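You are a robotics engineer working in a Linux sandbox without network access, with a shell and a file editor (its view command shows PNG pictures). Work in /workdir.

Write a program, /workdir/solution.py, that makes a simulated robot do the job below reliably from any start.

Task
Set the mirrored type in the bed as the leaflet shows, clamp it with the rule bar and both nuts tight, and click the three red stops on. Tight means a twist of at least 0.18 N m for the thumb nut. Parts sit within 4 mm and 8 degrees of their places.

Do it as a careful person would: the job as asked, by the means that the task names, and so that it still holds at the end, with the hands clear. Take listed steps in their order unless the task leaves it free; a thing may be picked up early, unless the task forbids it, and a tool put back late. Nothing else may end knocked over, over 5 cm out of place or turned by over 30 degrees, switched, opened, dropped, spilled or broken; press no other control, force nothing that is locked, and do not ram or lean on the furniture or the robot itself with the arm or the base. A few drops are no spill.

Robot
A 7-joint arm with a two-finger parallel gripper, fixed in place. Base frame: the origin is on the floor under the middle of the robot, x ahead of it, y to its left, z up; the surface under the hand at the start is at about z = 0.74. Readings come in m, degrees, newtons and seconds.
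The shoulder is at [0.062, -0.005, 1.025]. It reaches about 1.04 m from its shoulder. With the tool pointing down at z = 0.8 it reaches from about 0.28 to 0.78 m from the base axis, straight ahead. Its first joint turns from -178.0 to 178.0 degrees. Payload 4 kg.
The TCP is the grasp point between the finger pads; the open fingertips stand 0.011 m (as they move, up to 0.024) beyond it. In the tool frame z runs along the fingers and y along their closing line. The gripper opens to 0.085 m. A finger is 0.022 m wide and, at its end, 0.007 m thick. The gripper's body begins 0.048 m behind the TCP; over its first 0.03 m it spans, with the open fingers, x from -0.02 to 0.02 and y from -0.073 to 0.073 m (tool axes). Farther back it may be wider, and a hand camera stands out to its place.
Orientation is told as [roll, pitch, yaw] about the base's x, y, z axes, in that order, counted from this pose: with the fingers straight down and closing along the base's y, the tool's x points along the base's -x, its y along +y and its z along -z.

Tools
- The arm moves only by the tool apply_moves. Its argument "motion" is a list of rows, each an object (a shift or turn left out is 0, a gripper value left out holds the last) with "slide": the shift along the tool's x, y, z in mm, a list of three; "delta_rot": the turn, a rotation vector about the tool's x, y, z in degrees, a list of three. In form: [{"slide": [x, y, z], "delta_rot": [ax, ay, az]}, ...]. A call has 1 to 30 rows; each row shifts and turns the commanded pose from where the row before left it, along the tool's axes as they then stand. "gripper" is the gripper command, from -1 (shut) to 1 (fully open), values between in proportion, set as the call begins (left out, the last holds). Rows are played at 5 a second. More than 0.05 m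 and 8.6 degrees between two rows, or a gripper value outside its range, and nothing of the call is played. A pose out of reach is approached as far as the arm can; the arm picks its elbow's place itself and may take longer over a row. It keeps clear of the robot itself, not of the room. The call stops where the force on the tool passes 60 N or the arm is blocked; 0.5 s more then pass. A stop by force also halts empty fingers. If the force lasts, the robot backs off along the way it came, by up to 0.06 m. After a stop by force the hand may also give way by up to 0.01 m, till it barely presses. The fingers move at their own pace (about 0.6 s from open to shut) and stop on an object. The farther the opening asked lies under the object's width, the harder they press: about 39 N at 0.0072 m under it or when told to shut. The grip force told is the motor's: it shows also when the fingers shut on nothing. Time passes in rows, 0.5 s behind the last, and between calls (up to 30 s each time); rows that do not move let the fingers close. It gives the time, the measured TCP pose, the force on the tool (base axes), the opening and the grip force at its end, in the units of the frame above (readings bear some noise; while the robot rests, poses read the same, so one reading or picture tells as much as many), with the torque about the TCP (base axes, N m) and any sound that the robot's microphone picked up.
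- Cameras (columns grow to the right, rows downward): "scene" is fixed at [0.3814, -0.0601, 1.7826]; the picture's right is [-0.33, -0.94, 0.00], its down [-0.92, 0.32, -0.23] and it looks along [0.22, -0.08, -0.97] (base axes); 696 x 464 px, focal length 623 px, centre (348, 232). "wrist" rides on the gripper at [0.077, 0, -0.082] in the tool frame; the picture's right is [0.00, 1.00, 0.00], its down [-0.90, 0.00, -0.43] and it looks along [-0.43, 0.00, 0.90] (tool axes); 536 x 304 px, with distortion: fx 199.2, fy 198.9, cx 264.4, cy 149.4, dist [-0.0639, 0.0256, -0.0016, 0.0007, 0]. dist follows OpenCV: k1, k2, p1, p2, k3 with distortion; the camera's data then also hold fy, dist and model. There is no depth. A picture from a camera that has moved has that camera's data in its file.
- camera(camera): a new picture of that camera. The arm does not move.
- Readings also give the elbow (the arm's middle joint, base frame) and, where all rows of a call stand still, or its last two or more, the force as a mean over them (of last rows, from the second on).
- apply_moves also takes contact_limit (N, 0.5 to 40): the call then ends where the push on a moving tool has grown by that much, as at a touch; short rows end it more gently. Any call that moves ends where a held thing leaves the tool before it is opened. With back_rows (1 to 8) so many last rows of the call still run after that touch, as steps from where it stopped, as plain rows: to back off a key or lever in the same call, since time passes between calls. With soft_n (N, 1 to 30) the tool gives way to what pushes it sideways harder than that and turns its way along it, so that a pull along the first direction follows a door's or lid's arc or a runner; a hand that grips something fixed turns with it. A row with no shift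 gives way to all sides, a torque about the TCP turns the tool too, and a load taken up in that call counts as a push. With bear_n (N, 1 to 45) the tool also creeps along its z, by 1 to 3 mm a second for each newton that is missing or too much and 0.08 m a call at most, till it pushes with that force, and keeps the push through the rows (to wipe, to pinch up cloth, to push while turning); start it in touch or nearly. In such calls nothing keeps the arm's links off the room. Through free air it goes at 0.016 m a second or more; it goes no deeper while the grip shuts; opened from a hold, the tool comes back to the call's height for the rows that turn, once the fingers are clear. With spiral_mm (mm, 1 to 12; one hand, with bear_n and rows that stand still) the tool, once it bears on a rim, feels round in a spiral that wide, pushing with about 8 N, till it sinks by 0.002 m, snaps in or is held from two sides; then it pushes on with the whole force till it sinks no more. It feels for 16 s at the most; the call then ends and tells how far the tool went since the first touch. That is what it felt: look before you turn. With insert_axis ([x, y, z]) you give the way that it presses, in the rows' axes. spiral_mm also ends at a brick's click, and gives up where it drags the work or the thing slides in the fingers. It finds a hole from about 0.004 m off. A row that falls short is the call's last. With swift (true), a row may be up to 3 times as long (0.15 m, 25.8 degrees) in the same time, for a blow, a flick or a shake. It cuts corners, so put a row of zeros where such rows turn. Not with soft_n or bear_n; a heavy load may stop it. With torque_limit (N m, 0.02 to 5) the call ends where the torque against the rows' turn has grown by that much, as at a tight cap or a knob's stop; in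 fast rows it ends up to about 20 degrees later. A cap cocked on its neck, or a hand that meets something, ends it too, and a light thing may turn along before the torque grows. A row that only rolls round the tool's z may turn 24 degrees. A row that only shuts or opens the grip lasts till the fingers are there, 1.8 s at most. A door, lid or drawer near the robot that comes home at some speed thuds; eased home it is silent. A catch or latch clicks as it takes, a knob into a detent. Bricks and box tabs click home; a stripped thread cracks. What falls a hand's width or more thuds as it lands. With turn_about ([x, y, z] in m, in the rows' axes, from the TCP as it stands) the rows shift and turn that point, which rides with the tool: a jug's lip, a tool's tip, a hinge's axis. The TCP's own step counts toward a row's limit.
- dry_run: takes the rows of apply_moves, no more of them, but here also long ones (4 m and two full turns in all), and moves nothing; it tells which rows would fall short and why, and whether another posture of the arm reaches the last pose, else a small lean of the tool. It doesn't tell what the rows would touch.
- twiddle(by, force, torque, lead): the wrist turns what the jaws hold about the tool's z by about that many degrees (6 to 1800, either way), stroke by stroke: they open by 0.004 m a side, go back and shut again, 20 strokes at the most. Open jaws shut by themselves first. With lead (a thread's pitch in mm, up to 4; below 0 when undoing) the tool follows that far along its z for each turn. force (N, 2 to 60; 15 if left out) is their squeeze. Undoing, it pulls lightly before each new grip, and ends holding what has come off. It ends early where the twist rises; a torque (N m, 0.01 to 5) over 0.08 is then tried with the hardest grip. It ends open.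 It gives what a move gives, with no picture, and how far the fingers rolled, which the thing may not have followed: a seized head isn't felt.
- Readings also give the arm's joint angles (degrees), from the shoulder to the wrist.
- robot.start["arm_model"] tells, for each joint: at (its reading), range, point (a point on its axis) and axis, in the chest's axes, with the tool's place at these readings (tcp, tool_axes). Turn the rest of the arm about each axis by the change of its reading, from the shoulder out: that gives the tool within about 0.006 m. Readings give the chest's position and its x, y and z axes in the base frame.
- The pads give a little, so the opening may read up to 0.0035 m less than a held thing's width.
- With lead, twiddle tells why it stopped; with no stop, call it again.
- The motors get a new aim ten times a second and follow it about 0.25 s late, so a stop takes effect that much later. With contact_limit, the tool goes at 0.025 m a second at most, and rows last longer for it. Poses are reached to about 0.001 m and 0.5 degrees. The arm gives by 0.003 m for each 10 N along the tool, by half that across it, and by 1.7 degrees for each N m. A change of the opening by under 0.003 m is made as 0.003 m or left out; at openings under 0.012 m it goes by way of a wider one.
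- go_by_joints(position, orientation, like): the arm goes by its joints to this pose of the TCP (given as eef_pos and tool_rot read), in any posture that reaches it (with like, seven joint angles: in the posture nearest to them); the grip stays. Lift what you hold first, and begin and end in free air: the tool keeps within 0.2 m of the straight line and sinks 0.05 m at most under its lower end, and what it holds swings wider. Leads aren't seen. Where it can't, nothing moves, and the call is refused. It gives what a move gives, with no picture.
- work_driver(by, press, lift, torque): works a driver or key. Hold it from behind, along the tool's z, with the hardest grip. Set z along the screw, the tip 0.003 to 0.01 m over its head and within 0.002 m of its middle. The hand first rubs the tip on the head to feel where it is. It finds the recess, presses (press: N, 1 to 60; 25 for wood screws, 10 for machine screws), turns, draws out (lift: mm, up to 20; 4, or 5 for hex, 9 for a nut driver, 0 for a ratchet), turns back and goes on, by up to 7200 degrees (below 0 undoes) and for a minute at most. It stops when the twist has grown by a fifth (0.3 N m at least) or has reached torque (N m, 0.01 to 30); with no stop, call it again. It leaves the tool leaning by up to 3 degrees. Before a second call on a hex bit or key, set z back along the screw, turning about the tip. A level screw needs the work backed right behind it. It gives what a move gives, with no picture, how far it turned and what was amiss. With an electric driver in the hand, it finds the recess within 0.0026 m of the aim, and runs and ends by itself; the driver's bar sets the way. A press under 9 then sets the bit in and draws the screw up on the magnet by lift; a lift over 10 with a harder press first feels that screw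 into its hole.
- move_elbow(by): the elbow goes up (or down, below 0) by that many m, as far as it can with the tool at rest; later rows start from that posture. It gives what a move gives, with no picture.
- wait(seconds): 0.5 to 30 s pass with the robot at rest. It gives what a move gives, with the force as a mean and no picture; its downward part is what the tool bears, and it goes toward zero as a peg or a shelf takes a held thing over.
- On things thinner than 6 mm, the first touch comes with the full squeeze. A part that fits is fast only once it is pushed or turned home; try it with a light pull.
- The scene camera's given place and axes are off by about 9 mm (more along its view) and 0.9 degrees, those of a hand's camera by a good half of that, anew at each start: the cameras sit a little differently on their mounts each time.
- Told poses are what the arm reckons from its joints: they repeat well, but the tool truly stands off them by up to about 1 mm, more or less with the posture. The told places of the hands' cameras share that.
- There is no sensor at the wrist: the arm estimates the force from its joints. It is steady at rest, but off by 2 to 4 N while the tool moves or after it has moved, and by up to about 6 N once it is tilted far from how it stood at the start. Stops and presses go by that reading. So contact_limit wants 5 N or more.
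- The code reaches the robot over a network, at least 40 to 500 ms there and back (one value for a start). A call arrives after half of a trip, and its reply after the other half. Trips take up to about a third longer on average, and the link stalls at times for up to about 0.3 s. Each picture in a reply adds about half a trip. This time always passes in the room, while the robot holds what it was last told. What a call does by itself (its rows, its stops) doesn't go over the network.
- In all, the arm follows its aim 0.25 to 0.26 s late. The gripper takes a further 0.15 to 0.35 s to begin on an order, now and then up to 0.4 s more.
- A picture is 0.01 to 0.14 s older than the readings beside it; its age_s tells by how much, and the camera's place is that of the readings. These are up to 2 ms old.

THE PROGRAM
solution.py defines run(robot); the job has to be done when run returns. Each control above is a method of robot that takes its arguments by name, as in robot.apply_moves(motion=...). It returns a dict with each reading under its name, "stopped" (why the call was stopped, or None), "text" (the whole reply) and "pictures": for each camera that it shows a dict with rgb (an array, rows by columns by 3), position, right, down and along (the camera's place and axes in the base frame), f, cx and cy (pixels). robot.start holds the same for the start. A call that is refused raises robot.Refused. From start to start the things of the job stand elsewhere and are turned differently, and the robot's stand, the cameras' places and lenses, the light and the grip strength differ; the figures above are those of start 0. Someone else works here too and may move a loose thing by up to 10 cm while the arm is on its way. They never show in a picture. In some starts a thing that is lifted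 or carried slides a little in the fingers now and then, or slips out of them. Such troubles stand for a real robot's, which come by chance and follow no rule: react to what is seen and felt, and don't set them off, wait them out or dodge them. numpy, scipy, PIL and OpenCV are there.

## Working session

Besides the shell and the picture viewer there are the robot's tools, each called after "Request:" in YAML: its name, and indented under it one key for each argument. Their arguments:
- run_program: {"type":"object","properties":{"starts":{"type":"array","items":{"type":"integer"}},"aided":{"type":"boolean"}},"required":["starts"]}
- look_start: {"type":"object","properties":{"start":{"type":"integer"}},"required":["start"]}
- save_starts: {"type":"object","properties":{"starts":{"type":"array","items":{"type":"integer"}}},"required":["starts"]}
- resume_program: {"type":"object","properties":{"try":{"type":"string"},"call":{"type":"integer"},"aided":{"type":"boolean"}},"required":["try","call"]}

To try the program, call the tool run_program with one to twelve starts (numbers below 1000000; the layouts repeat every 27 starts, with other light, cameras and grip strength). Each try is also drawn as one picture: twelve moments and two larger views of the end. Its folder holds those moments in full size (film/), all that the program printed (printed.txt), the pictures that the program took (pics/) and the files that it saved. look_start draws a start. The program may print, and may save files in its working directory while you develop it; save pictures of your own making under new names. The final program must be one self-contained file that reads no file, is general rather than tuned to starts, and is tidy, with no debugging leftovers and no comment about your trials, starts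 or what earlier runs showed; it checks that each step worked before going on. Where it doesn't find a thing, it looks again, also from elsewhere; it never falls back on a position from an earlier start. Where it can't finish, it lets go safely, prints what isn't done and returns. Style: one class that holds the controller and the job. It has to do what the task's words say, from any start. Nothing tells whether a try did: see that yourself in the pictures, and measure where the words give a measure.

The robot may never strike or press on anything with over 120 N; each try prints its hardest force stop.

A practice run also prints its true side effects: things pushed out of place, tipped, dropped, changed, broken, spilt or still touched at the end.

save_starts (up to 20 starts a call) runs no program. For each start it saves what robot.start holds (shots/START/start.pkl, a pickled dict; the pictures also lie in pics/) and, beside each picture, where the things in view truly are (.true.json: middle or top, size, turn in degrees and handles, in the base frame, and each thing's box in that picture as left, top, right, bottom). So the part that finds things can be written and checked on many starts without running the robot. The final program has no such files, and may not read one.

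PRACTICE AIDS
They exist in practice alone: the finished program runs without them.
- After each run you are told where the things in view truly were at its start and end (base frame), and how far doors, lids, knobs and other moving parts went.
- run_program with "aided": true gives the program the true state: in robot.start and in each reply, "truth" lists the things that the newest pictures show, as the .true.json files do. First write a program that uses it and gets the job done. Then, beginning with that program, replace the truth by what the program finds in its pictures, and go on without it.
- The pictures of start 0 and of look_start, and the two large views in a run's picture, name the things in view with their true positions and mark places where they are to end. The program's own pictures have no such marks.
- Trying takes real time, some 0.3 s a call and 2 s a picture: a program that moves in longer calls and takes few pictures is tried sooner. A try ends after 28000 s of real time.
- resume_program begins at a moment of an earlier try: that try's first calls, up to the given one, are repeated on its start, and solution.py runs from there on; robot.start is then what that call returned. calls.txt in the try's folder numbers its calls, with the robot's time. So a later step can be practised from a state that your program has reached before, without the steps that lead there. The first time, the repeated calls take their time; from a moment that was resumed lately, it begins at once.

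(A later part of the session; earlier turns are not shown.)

Request:
run_program:
  starts: [260,268,269,270,271,272,273,274,275,276,277,278]

```text
start 260: the program ran to its end; ended at 1584 s after 765 calls; force stops 0; side effects: none; picture: runs/044_start260/film.png
truly, at the start (base frame, m): type bed middle [0.459, 0.124, 0.764], turned -39.0 degrees; letter n block middle [0.745, 0.371, 0.756], turned -9.0 degrees; letter i block middle [0.555, 0.468, 0.752], turned 106.0 degrees; letter g block middle [0.673, -0.189, 0.761], turned 159.0 degrees; letter h block middle [0.647, 0.223, 0.761], turned -171.0 degrees; letter t block middle [0.61, 0.357, 0.761], turned -37.0 degrees; star block middle [0.762, 0.283, 0.752], turned 70.0 degrees; letter o block middle [0.677, 0.349, 0.761], turned -2.0 degrees; letter w block middle [0.714, 0.458, 0.757], turned 173.0 degrees; letter l block middle [0.644, 0.274, 0.761], turned 97.0 degrees; moon block middle [0.529, 0.313, 0.761], turned 104.0 degrees; brass rule bar middle [0.719, 0.06, 0.766], turned -80.0 degrees; thumb nut middle [0.581, -0.072, 0.754], turned 152.0 degrees; thumb nut middle [0.586, -0.211, 0.745], turned 26.0 degrees; lay stop middle [0.563, -0.128, 0.756], turned -156.0 degrees; lay stop middle [0.502, -0.17, 0.756], turned -101.0 degrees
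truly, at the end (base frame, m): type bed middle [0.46, 0.124, 0.764], turned -40.0 degrees; letter n block middle [0.516, 0.124, 0.768], turned 140.0 degrees; letter i block middle [0.501, 0.136, 0.768], turned 140.0 degrees; letter g block middle [0.487, 0.148, 0.768], turned -40.0 degrees; letter h block middle [0.468, 0.164, 0.768], turned 140.0 degrees; letter t block middle [0.45, 0.179, 0.769], turned -40.0 degrees; star block middle [0.474, 0.066, 0.768], turned -40.0 degrees; letter o block middle [0.458, 0.079, 0.768], turned -40.0 degrees; letter w block middle [0.434, 0.099, 0.768], turned -39.0 degrees; letter l block middle [0.414, 0.116, 0.768], turned -40.0 degrees; moon block middle [0.401, 0.127, 0.768], turned -40.0 degrees; brass rule bar middle [0.461, 0.124, 0.771], turned 140.0 degrees; thumb nut middle [0.389, 0.183, 0.773], turned 146.0 degrees; thumb nut middle [0.531, 0.065, 0.773], turned 16.0 degrees; lay stop middle [0.386, 0.092, 0.772], turned 26.0 degrees; lay stop middle [0.435, 0.216, 0.772], turned 4.0 degrees
The type is set and clamped, and the stops are on.

start 268: the program ran to its end; ended at 1616 s after 799 calls; force stops 0; side effects: none; picture: runs/044_start268/film.png
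truly, at the start (base frame, m): type bed middle [0.484, 0.2, 0.764], turned 16.0 degrees; letter n block middle [0.504, 0.56, 0.756], turned 85.0 degrees; letter i block middle [0.59, 0.472, 0.761], turned -93.0 degrees; letter g block middle [0.605, -0.123, 0.752], turned 164.0 degrees; letter h block middle [0.678, 0.445, 0.761], turned -90.0 degrees; letter t block middle [0.568, 0.562, 0.757], turned 144.0 degrees; star block middle [0.767, 0.15, 0.752], turned 169.0 degrees; letter o block middle [0.593, 0.423, 0.761], turned 47.0 degrees; letter w block middle [0.738, 0.564, 0.752], turned 141.0 degrees; letter l block middle [0.529, 0.449, 0.761], turned 76.0 degrees; moon block middle [0.471, 0.412, 0.761], turned -124.0 degrees; brass rule bar middle [0.675, 0.148, 0.764], turned 98.0 degrees; thumb nut middle [0.546, -0.086, 0.754], turned -120.0 degrees; thumb nut middle [0.642, -0.055, 0.754], turned -141.0 degrees; lay stop middle [0.467, -0.065, 0.756], turned 137.0 degrees; lay stop middle [0.46, -0.003, 0.756], turned 86.0 degrees
truly, at the end (base frame, m): type bed middle [0.485, 0.201, 0.764], turned 15.0 degrees; letter n block middle [0.517, 0.247, 0.768], turned 15.0 degrees; letter i block middle [0.499, 0.242, 0.768], turned -165.0 degrees; letter g block middle [0.481, 0.237, 0.768], turned 15.0 degrees; letter h block middle [0.457, 0.231, 0.769], turned -164.0 degrees; letter t block middle [0.434, 0.224, 0.769], turned 15.0 degrees; star block middle [0.541, 0.179, 0.768], turned 15.0 degrees; letter o block middle [0.52, 0.174, 0.768], turned 15.0 degrees; letter w block middle [0.491, 0.166, 0.768], turned 15.0 degrees; letter l block middle [0.465, 0.159, 0.769], turned 15.0 degrees; moon block middle [0.449, 0.154, 0.769], turned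 15.0 degrees; brass rule bar middle [0.486, 0.202, 0.771], turned 15.0 degrees; thumb nut middle [0.574, 0.225, 0.773], turned -166.0 degrees; thumb nut middle [0.397, 0.177, 0.773], turned -114.0 degrees; lay stop middle [0.396, 0.233, 0.772], turned -141.0 degrees; lay stop middle [0.539, 0.141, 0.772], turned -178.0 degrees
The type is set and clamped, and the stops are on.

start 269: the program ran to its end; ended at 1931 s after 843 calls; force stops 0; side effects: none; picture: runs/044_start269/film.png
truly, at the start (base frame, m): type bed middle [0.603, 0.075, 0.764], turned -90.0 degrees; letter n block middle [0.612, 0.421, 0.752], turned -99.0 degrees; letter i block middle [0.536, 0.358, 0.761], turned 37.0 degrees; letter g block middle [0.62, -0.082, 0.761], turned -44.0 degrees; letter h block middle [0.728, 0.295, 0.761], turned -90.0 degrees; letter t block middle [0.79, 0.411, 0.757], turned 161.0 degrees; star block middle [0.728, 0.178, 0.761], turned -2.0 degrees; letter o block middle [0.668, 0.286, 0.761], turned 25.0 degrees; letter w block middle [0.728, 0.355, 0.761], turned -90.0 degrees; letter l block middle [0.656, 0.224, 0.761], turned 128.0 degrees; moon block middle [0.683, 0.421, 0.752], turned -104.0 degrees; brass rule bar middle [0.8, 0.076, 0.749], turned -90.0 degrees; thumb nut middle [0.698, -0.1, 0.754], turned -97.0 degrees; thumb nut middle [0.661, -0.207, 0.754], turned 118.0 degrees; lay stop middle [0.725, -0.258, 0.747], turned -22.0 degrees; lay stop middle [0.712, -0.226, 0.756], turned -117.0 degrees
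truly, at the end (base frame, m): type bed middle [0.604, 0.075, 0.764], turned -90.0 degrees; letter n block middle [0.64, 0.031, 0.768], turned -90.0 degrees; letter i block middle [0.64, 0.051, 0.768], turned 90.0 degrees; letter g block middle [0.64, 0.069, 0.768], turned -90.0 degrees; letter h block middle [0.64, 0.094, 0.769], turned 90.0 degrees; letter t block middle [0.64, 0.118, 0.769], turned -91.0 degrees; star block middle [0.568, 0.027, 0.768], turned -90.0 degrees; letter o block middle [0.568, 0.049, 0.768], turned -90.0 degrees; letter w block middle [0.569, 0.079, 0.768], turned -90.0 degrees; letter l block middle [0.569, 0.106, 0.769], turned -90.0 degrees; moon block middle [0.569, 0.122, 0.769], turned -90.0 degrees; brass rule bar middle [0.605, 0.075, 0.771], turned -90.0 degrees; thumb nut middle [0.605, 0.167, 0.773], turned 78.0 degrees; thumb nut middle [0.603, -0.017, 0.773], turned -39.0 degrees; lay stop middle [0.532, 0.039, 0.772], turned -41.0 degrees; lay stop middle [0.532, 0.111, 0.772], turned 137.0 degrees
The type is set and clamped, and the stops are on.

start 270: the program ran to its end; ended at 1504 s after 746 calls; force stops 0; side effects: none; picture: runs/044_start270/film.png
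truly, at the start (base frame, m): type bed middle [0.553, -0.075, 0.764], turned -90.0 degrees; letter n block middle [0.658, 0.128, 0.761], turned -95.0 degrees; letter i block middle [0.513, 0.2, 0.761], turned -90.0 degrees; letter g block middle [0.673, -0.429, 0.752], turned 68.0 degrees; letter h block middle [0.548, 0.259, 0.757], turned -144.0 degrees; letter t block middle [0.565, 0.13, 0.761], turned -166.0 degrees; star block middle [0.796, 0.094, 0.752], turned 166.0 degrees; letter o block middle [0.447, 0.149, 0.758], turned 55.0 degrees; letter w block middle [0.714, 0.27, 0.752], turned -69.0 degrees; letter l block middle [0.736, 0.192, 0.758], turned 87.0 degrees; moon block middle [0.612, 0.22, 0.761], turned 80.0 degrees; brass rule bar middle [0.7, -0.051, 0.766], turned 88.0 degrees; thumb nut middle [0.51, -0.415, 0.745], turned 35.0 degrees; thumb nut middle [0.629, -0.424, 0.745], turned -3.0 degrees; lay stop middle [0.635, -0.294, 0.756], turned 135.0 degrees; lay stop middle [0.489, -0.278, 0.756], turned 88.0 degrees
truly, at the end (base frame, m): type bed middle [0.553, -0.075, 0.764], turned -90.0 degrees; letter n block middle [0.589, -0.119, 0.768], turned 90.0 degrees; letter i block middle [0.589, -0.099, 0.768], turned 90.0 degrees; letter g block middle [0.589, -0.081, 0.768], turned -90.0 degrees; letter h block middle [0.59, -0.056, 0.768], turned 90.0 degrees; letter t block middle [0.589, -0.033, 0.769], turned -90.0 degrees; star block middle [0.518, -0.123, 0.768], turned -90.0 degrees; letter o block middle [0.518, -0.102, 0.768], turned 90.0 degrees; letter w block middle [0.517, -0.071, 0.768], turned -90.0 degrees; letter l block middle [0.518, -0.045, 0.769], turned -90.0 degrees; moon block middle [0.518, -0.028, 0.769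], turned -90.0 degrees; brass rule bar middle [0.554, -0.076, 0.771], turned -90.0 degrees; thumb nut middle [0.553, -0.167, 0.773], turned -91.0 degrees; thumb nut middle [0.554, 0.017, 0.773], turned -37.0 degrees; lay stop middle [0.481, -0.111, 0.772], turned -23.0 degrees; lay stop middle [0.481, -0.039, 0.772], turned 15.0 degrees
The type is set and clamped, and the stops are on.

start 271: the program ran to its end; ended at 1512 s after 731 calls; force stops 0; side effects: none; picture: runs/044_start271/film.png
truly, at the start (base frame, m): type bed middle [0.553, 0.125, 0.764], turned -90.0 degrees; letter n block middle [0.594, 0.38, 0.761], turned 141.0 degrees; letter i block middle [0.646, 0.289, 0.761], turned 95.0 degrees; letter g block middle [0.689, -0.149, 0.761], turned -136.0 degrees; letter h block middle [0.487, 0.294, 0.761], turned -90.0 degrees; letter t block middle [0.594, 0.464, 0.756], turned -9.0 degrees; star block middle [0.734, 0.322, 0.759], turned -93.0 degrees; letter o block middle [0.598, 0.285, 0.761], turned 3.0 degrees; letter w block middle [0.703, 0.378, 0.761], turned -136.0 degrees; letter l block middle [0.53, 0.469, 0.752], turned 155.0 degrees; moon block middle [0.477, 0.344, 0.761], turned 7.0 degrees; brass rule bar middle [0.739, 0.11, 0.758], turned -94.0 degrees; thumb nut middle [0.555, -0.105, 0.754], turned -81.0 degrees; thumb nut middle [0.464, -0.048, 0.754], turned 163.0 degrees; lay stop middle [0.501, -0.071, 0.756], turned -151.0 degrees; lay stop middle [0.55, -0.028, 0.756], turned 57.0 degrees
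truly, at the end (base frame, m): type bed middle [0.554, 0.125, 0.764], turned -90.0 degrees; letter n block middle [0.589, 0.082, 0.768], turned 90.0 degrees; letter i block middle [0.589, 0.102, 0.768], turned -90.0 degrees; letter g block middle [0.589, 0.12, 0.768], turned -90.0 degrees; letter h block middle [0.589, 0.145, 0.768], turned -90.0 degrees; letter t block middle [0.589, 0.168, 0.769], turned -90.0 degrees; star block middle [0.518, 0.077, 0.768], turned -90.0 degrees; letter o block middle [0.518, 0.099, 0.768], turned 90.0 degrees; letter w block middle [0.518, 0.129, 0.768], turned -90.0 degrees; letter l block middle [0.518, 0.157, 0.769], turned -90.0 degrees; moon block middle [0.518, 0.173, 0.769], turned -90.0 degrees; brass rule bar middle [0.554, 0.126, 0.771], turned 90.0 degrees; thumb nut middle [0.554, 0.217, 0.773], turned -24.0 degrees; thumb nut middle [0.553, 0.033, 0.773], turned -133.0 degrees; lay stop middle [0.482, 0.162, 0.772], turned -4.0 degrees; lay stop middle [0.481, 0.09, 0.772], turned -34.0 degrees
The type is set and clamped, and the stops are on.

start 272: the program ran to its end; ended at 1699 s after 778 calls; force stops 0; side effects: none; picture: runs/044_start272/film.png
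truly, at the start (base frame, m): type bed middle [0.603, 0.125, 0.764], turned -90.0 degrees; letter n block middle [0.646, 0.345, 0.761], turned -90.0 degrees; letter i block middle [0.573, 0.305, 0.761], turned -2.0 degrees; letter g block middle [0.735, -0.211, 0.757], turned -37.0 degrees; letter h block middle [0.707, 0.345, 0.761], turned 18.0 degrees; letter t block middle [0.646, 0.29, 0.761], turned 90.0 degrees; star block middle [0.765, -0.031, 0.761], turned 63.0 degrees; letter o block middle [0.551, 0.463, 0.757], turned -44.0 degrees; letter w block middle [0.764, 0.418, 0.761], turned -78.0 degrees; letter l block middle [0.653, 0.426, 0.761], turned -117.0 degrees; moon block middle [0.519, 0.293, 0.761], turned 76.0 degrees; brass rule bar middle [0.805, 0.207, 0.749], turned -92.0 degrees; thumb nut middle [0.595, -0.066, 0.754], turned 140.0 degrees; thumb nut middle [0.691, -0.109, 0.754], turned -179.0 degrees; lay stop middle [0.522, -0.11, 0.756], turned 103.0 degrees; lay stop middle [0.658, -0.19, 0.756], turned 102.0 degrees
truly, at the end (base frame, m): type bed middle [0.603, 0.125, 0.764], turned -90.0 degrees; letter n block middle [0.639, 0.081, 0.768], turned -91.0 degrees; letter i block middle [0.639, 0.101, 0.768], turned 89.0 degrees; letter g block middle [0.639, 0.119, 0.768], turned -91.0 degrees; letter h block middle [0.639, 0.144, 0.769], turned -90.0 degrees; letter t block middle [0.639, 0.167, 0.769], turned -91.0 degrees; star block middle [0.567, 0.077, 0.768], turned -90.0 degrees; letter o block middle [0.568, 0.098, 0.768], turned 90.0 degrees; letter w block middle [0.568, 0.129, 0.768], turned -90.0 degrees; letter l block middle [0.568, 0.155, 0.769], turned -90.0 degrees; moon block middle [0.568, 0.172, 0.769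], turned -91.0 degrees; brass rule bar middle [0.604, 0.125, 0.771], turned -91.0 degrees; thumb nut middle [0.604, 0.217, 0.773], turned -96.0 degrees; thumb nut middle [0.603, 0.033, 0.773], turned 150.0 degrees; lay stop middle [0.659, 0.202, 0.772], turned 120.0 degrees; lay stop middle [0.531, 0.089, 0.772], turned -139.0 degrees
The type is set and clamped, and the stops are on.

start 273: the program ran to its end; ended at 1483 s after 746 calls; force stops 0; side effects: none; picture: runs/044_start273/film.png
truly, at the start (base frame, m): type bed middle [0.484, 0.119, 0.764], turned 8.0 degrees; letter n block middle [0.58, 0.286, 0.761], turned -142.0 degrees; letter i block middle [0.701, 0.374, 0.761], turned 2.0 degrees; letter g block middle [0.497, -0.078, 0.761], turned -180.0 degrees; letter h block middle [0.735, 0.478, 0.752], turned 178.0 degrees; letter t block middle [0.663, 0.384, 0.761], turned 160.0 degrees; star block middle [0.762, 0.213, 0.752], turned -125.0 degrees; letter o block middle [0.468, 0.298, 0.761], turned 110.0 degrees; letter w block middle [0.622, 0.467, 0.756], turned 58.0 degrees; letter l block middle [0.654, 0.322, 0.761], turned -159.0 degrees; moon block middle [0.493, 0.438, 0.761], turned -49.0 degrees; brass rule bar middle [0.732, 0.062, 0.762], turned -99.0 degrees; thumb nut middle [0.518, -0.127, 0.754], turned -102.0 degrees; thumb nut middle [0.65, -0.148, 0.754], turned -19.0 degrees; lay stop middle [0.632, 0.215, 0.756], turned -132.0 degrees; lay stop middle [0.651, -0.022, 0.756], turned 147.0 degrees
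truly, at the end (base frame, m): type bed middle [0.485, 0.119, 0.764], turned 8.0 degrees; letter n block middle [0.523, 0.161, 0.768], turned -172.0 degrees; letter i block middle [0.503, 0.158, 0.768], turned 8.0 degrees; letter g block middle [0.485, 0.156, 0.768], turned 8.0 degrees; letter h block middle [0.461, 0.152, 0.769], turned 8.0 degrees; letter t block middle [0.438, 0.148, 0.769], turned 8.0 degrees; star block middle [0.538, 0.091, 0.768], turned 8.0 degrees; letter o block middle [0.516, 0.088, 0.768], turned -172.0 degrees; letter w block middle [0.486, 0.083, 0.768], turned 8.0 degrees; letter l block middle [0.46, 0.079, 0.769], turned 8.0 degrees; moon block middle [0.444, 0.077, 0.769], turned 8.0 degrees; brass rule bar middle [0.485, 0.12, 0.771], turned 8.0 degrees; thumb nut middle [0.576, 0.132, 0.773], turned -147.0 degrees; thumb nut middle [0.394, 0.106, 0.773], turned -65.0 degrees; lay stop middle [0.531, 0.053, 0.772], turned -42.0 degrees; lay stop middle [0.4, 0.163, 0.772], turned 32.0 degrees
The type is set and clamped, and the stops are on.

start 274: the program ran to its end; ended at 1446 s after 676 calls; force stops 0; side effects: none; picture: runs/044_start274/film.png
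truly, at the start (base frame, m): type bed middle [0.562, 0.039, 0.764], turned 100.0 degrees; letter n block middle [0.57, 0.371, 0.752], turned -76.0 degrees; letter i block middle [0.648, 0.314, 0.761], turned -106.0 degrees; letter g block middle [0.686, -0.252, 0.761], turned -91.0 degrees; letter h block middle [0.634, 0.223, 0.761], turned -89.0 degrees; letter t block middle [0.582, 0.295, 0.761], turned -91.0 degrees; star block middle [0.759, -0.004, 0.752], turned 177.0 degrees; letter o block middle [0.447, 0.23, 0.758], turned -128.0 degrees; letter w block middle [0.739, 0.343, 0.757], turned -162.0 degrees; letter l block middle [0.655, 0.369, 0.752], turned -142.0 degrees; moon block middle [0.642, 0.27, 0.761], turned -45.0 degrees; brass rule bar middle [0.701, 0.025, 0.766], turned -90.0 degrees; thumb nut middle [0.492, -0.285, 0.754], turned -106.0 degrees; thumb nut middle [0.466, -0.192, 0.754], turned 135.0 degrees; lay stop middle [0.534, -0.307, 0.747], turned -93.0 degrees; lay stop middle [0.607, -0.165, 0.756], turned -40.0 degrees
truly, at the end (base frame, m): type bed middle [0.562, 0.04, 0.764], turned 99.0 degrees; letter n block middle [0.52, 0.076, 0.768], turned -81.0 degrees; letter i block middle [0.523, 0.057, 0.768], turned -81.0 degrees; letter g block middle [0.526, 0.039, 0.768], turned 99.0 degrees; letter h block middle [0.53, 0.015, 0.769], turned 99.0 degrees; letter t block middle [0.534, -0.008, 0.769], turned 99.0 degrees; star block middle [0.589, 0.093, 0.768], turned 99.0 degrees; letter o block middle [0.593, 0.072, 0.768], turned 99.0 degrees; letter w block middle [0.598, 0.042, 0.769], turned 99.0 degrees; letter l block middle [0.603, 0.015, 0.769], turned 99.0 degrees; moon block middle [0.605, -0.002, 0.769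], turned 99.0 degrees; brass rule bar middle [0.562, 0.04, 0.771], turned 99.0 degrees; thumb nut middle [0.577, -0.051, 0.773], turned -105.0 degrees; thumb nut middle [0.547, 0.131, 0.773], turned 81.0 degrees; lay stop middle [0.627, 0.087, 0.772], turned -157.0 degrees; lay stop middle [0.521, -0.046, 0.772], turned 114.0 degrees
The type is set and clamped, and the stops are on.

start 275: the program ran to its end; ended at 1367 s after 715 calls; force stops 0; side effects: none; picture: runs/044_start275/film.png
truly, at the start (base frame, m): type bed middle [0.581, 0.186, 0.764], turned 161.0 degrees; letter n block middle [0.567, 0.522, 0.752], turned -119.0 degrees; letter i block middle [0.67, 0.519, 0.752], turned -62.0 degrees; letter g block middle [0.647, 0.023, 0.761], turned -70.0 degrees; letter h block middle [0.699, 0.344, 0.761], turned 30.0 degrees; letter t block middle [0.631, 0.38, 0.761], turned 145.0 degrees; star block middle [0.791, 0.334, 0.757], turned -72.0 degrees; letter o block middle [0.498, 0.341, 0.758], turned 126.0 degrees; letter w block middle [0.693, 0.42, 0.761], turned 168.0 degrees; letter l block middle [0.564, 0.454, 0.761], turned -3.0 degrees; moon block middle [0.509, 0.396, 0.761], turned -125.0 degrees; brass rule bar middle [0.751, 0.175, 0.766], turned -90.0 degrees; thumb nut middle [0.516, 0.014, 0.754], turned -5.0 degrees; thumb nut middle [0.598, -0.118, 0.754], turned 86.0 degrees; lay stop middle [0.703, -0.054, 0.756], turned 140.0 degrees; lay stop middle [0.488, -0.088, 0.747], turned -175.0 degrees
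truly, at the end (base frame, m): type bed middle [0.581, 0.187, 0.764], turned 160.0 degrees; letter n block middle [0.528, 0.167, 0.768], turned 160.0 degrees; letter i block middle [0.547, 0.16, 0.768], turned 160.0 degrees; letter g block middle [0.564, 0.154, 0.768], turned 160.0 degrees; letter h block middle [0.587, 0.146, 0.769], turned 160.0 degrees; letter t block middle [0.61, 0.138, 0.769], turned 160.0 degrees; star block middle [0.548, 0.236, 0.768], turned 160.0 degrees; letter o block middle [0.568, 0.229, 0.768], turned -20.0 degrees; letter w block middle [0.597, 0.219, 0.768], turned 160.0 degrees; letter l block middle [0.622, 0.21, 0.769], turned 160.0 degrees; moon block middle [0.638, 0.205, 0.769], turned 160.0 degrees; brass rule bar middle [0.582, 0.186, 0.771], turned -20.0 degrees; thumb nut middle [0.495, 0.217, 0.773], turned 107.0 degrees; thumb nut middle [0.668, 0.156, 0.773], turned -29.0 degrees; lay stop middle [0.571, 0.266, 0.772], turned -85.0 degrees; lay stop middle [0.636, 0.109, 0.772], turned 137.0 degrees
The type is set and clamped, and the stops are on.

start 276: the program ran to its end; ended at 1704 s after 854 calls; force stops 0; side effects: none; picture: runs/044_start276/film.png
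truly, at the start (base frame, m): type bed middle [0.461, 0.027, 0.764], turned -114.0 degrees; letter n block middle [0.699, 0.374, 0.752], turned 97.0 degrees; letter i block middle [0.463, 0.28, 0.761], turned 2.0 degrees; letter g block middle [0.477, -0.197, 0.761], turned -90.0 degrees; letter h block middle [0.647, 0.254, 0.761], turned 1.0 degrees; letter t block middle [0.572, 0.283, 0.761], turned 142.0 degrees; star block middle [0.725, 0.234, 0.761], turned -117.0 degrees; letter o block middle [0.524, 0.37, 0.752], turned 176.0 degrees; letter w block middle [0.588, 0.216, 0.761], turned 40.0 degrees; letter l block middle [0.591, 0.368, 0.749], turned 55.0 degrees; moon block middle [0.524, 0.222, 0.761], turned 119.0 degrees; brass rule bar middle [0.768, 0.052, 0.749], turned -100.0 degrees; thumb nut middle [0.606, -0.302, 0.751], turned -46.0 degrees; thumb nut middle [0.597, -0.22, 0.754], turned -128.0 degrees; lay stop middle [0.46, -0.15, 0.756], turned 108.0 degrees; lay stop middle [0.659, -0.168, 0.756], turned -172.0 degrees
truly, at the end (base frame, m): type bed middle [0.461, 0.025, 0.764], turned -115.0 degrees; letter n block middle [0.476, -0.029, 0.768], turned -115.0 degrees; letter i block middle [0.484, -0.011, 0.768], turned 65.0 degrees; letter g block middle [0.492, 0.006, 0.768], turned -115.0 degrees; letter h block middle [0.502, 0.028, 0.769], turned 65.0 degrees; letter t block middle [0.512, 0.049, 0.769], turned -115.0 degrees; star block middle [0.408, -0.003, 0.768], turned -115.0 degrees; letter o block middle [0.417, 0.016, 0.768], turned 65.0 degrees; letter w block middle [0.43, 0.044, 0.768], turned -115.0 degrees; letter l block middle [0.441, 0.069, 0.769], turned -115.0 degrees; moon block middle [0.448, 0.084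, 0.769], turned -115.0 degrees; brass rule bar middle [0.461, 0.025, 0.771], turned -115.0 degrees; thumb nut middle [0.422, -0.058, 0.773], turned -71.0 degrees; thumb nut middle [0.499, 0.109, 0.773], turned 163.0 degrees; lay stop middle [0.543, 0.073, 0.772], turned 115.0 degrees; lay stop middle [0.38, 0.023, 0.772], turned 0.0 degrees
The type is set and clamped, and the stops are on.

start 277: the program ran to its end; ended at 1434 s after 683 calls; force stops 0; side effects: none; picture: runs/044_start277/film.png
truly, at the start (base frame, m): type bed middle [0.56, 0.031, 0.764], turned 168.0 degrees; letter n block middle [0.708, 0.242, 0.761], turned -65.0 degrees; letter i block middle [0.59, 0.341, 0.761], turned 44.0 degrees; letter g block middle [0.673, -0.25, 0.761], turned -167.0 degrees; letter h block middle [0.544, 0.285, 0.761], turned -98.0 degrees; letter t block middle [0.699, 0.182, 0.761], turned 101.0 degrees; star block middle [0.822, -0.05, 0.752], turned -76.0 degrees; letter o block middle [0.637, 0.193, 0.761], turned 19.0 degrees; letter w block middle [0.755, 0.321, 0.761], turned 56.0 degrees; letter l block middle [0.542, 0.181, 0.761], turned -178.0 degrees; moon block middle [0.548, 0.353, 0.758], turned 0.0 degrees; brass rule bar middle [0.751, 0.025, 0.766], turned -90.0 degrees; thumb nut middle [0.565, -0.131, 0.754], turned 7.0 degrees; thumb nut middle [0.609, -0.118, 0.754], turned -47.0 degrees; lay stop middle [0.497, -0.237, 0.747], turned 162.0 degrees; lay stop middle [0.592, -0.195, 0.756], turned 147.0 degrees
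truly, at the end (base frame, m): type bed middle [0.56, 0.032, 0.764], turned 168.0 degrees; letter n block middle [0.51, 0.005, 0.768], turned 168.0 degrees; letter i block middle [0.529, 0.001, 0.768], turned -12.0 degrees; letter g block middle [0.548, -0.003, 0.768], turned 168.0 degrees; letter h block middle [0.571, -0.008, 0.769], turned 168.0 degrees; letter t block middle [0.595, -0.013, 0.769], turned 168.0 degrees; star block middle [0.521, 0.077, 0.768], turned 168.0 degrees; letter o block middle [0.542, 0.072, 0.768], turned -12.0 degrees; letter w block middle [0.572, 0.066, 0.769], turned 168.0 degrees; letter l block middle [0.598, 0.06, 0.769], turned 168.0 degrees; moon block middle [0.614, 0.057, 0.769], turned 168.0 degrees; brass rule bar middle [0.561, 0.031, 0.771], turned -12.0 degrees; thumb nut middle [0.47, 0.051, 0.773], turned -119.0 degrees; thumb nut middle [0.65, 0.012, 0.773], turned -27.0 degrees; lay stop middle [0.611, 0.094, 0.772], turned 144.0 degrees; lay stop middle [0.54, 0.11, 0.772], turned -110.0 degrees
The type is set and clamped, and the stops are on.

start 278: the program ran to its end; ended at 1448 s after 692 calls; force stops 0; side effects: none; picture: runs/044_start278/film.png
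truly, at the start (base frame, m): type bed middle [0.553, 0.025, 0.764], turned -90.0 degrees; letter n block middle [0.741, 0.347, 0.756], turned -162.0 degrees; letter i block middle [0.543, 0.257, 0.761], turned -46.0 degrees; letter g block middle [0.445, -0.217, 0.757], turned 110.0 degrees; letter h block middle [0.692, 0.274, 0.761], turned -27.0 degrees; letter t block middle [0.511, 0.196, 0.761], turned -52.0 degrees; star block middle [0.767, 0.108, 0.752], turned 11.0 degrees; letter o block middle [0.523, 0.359, 0.757], turned -35.0 degrees; letter w block middle [0.662, 0.188, 0.761], turned 36.0 degrees; letter l block middle [0.461, 0.261, 0.761], turned 166.0 degrees; moon block middle [0.658, 0.364, 0.756], turned 33.0 degrees; brass rule bar middle [0.729, -0.056, 0.763], turned -60.0 degrees; thumb nut middle [0.658, -0.133, 0.754], turned 66.0 degrees; thumb nut middle [0.667, -0.203, 0.754], turned -176.0 degrees; lay stop middle [0.494, -0.191, 0.756], turned -150.0 degrees; lay stop middle [0.599, -0.171, 0.756], turned -132.0 degrees
truly, at the end (base frame, m): type bed middle [0.554, 0.025, 0.764], turned -90.0 degrees; letter n block middle [0.589, -0.019, 0.768], turned -90.0 degrees; letter i block middle [0.59, 0.001, 0.768], turned 90.0 degrees; letter g block middle [0.59, 0.019, 0.768], turned -90.0 degrees; letter h block middle [0.589, 0.044, 0.769], turned -90.0 degrees; letter t block middle [0.59, 0.067, 0.769], turned -90.0 degrees; star block middle [0.518, -0.023, 0.768], turned -90.0 degrees; letter o block middle [0.518, -0.002, 0.768], turned -90.0 degrees; letter w block middle [0.518, 0.029, 0.769], turned -90.0 degrees; letter l block middle [0.518, 0.055, 0.769], turned -90.0 degrees; moon block middle [0.518, 0.072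, 0.769], turned -90.0 degrees; brass rule bar middle [0.554, 0.024, 0.771], turned -90.0 degrees; thumb nut middle [0.554, 0.117, 0.773], turned -179.0 degrees; thumb nut middle [0.553, -0.067, 0.773], turned -179.0 degrees; lay stop middle [0.481, -0.011, 0.772], turned -24.0 degrees; lay stop middle [0.482, 0.061, 0.772], turned -25.0 degrees
The type is set and clamped, and the stops are on.
```

```bash
cd /workdir/dev; cat ends.py; python ends.py 044
```

```text
import sys,glob,cv2,numpy as np
ims=[]
for d in sorted(glob.glob(f'/workdir/runs/{sys.argv[1]}_*')):
    fs=sorted(glob.glob(d+'/pics/*_wrist.png'),key=lambda f:int(f.split('/')[-1].split('_')[0]))
    row=[cv2.imread(f)[:230,110:420] for f in fs[-3:]]
    im=np.hstack(row); cv2.putText(im,d[-3:],(3,16),0,0.6,(255,0,0),2); ims.append(im)
while len(ims)%2: ims.append(0*ims[0])
cv2.imwrite('a.png',np.vstack([np.hstack(ims[i:i+2]) for i in range(0,len(ims),2)]))
```

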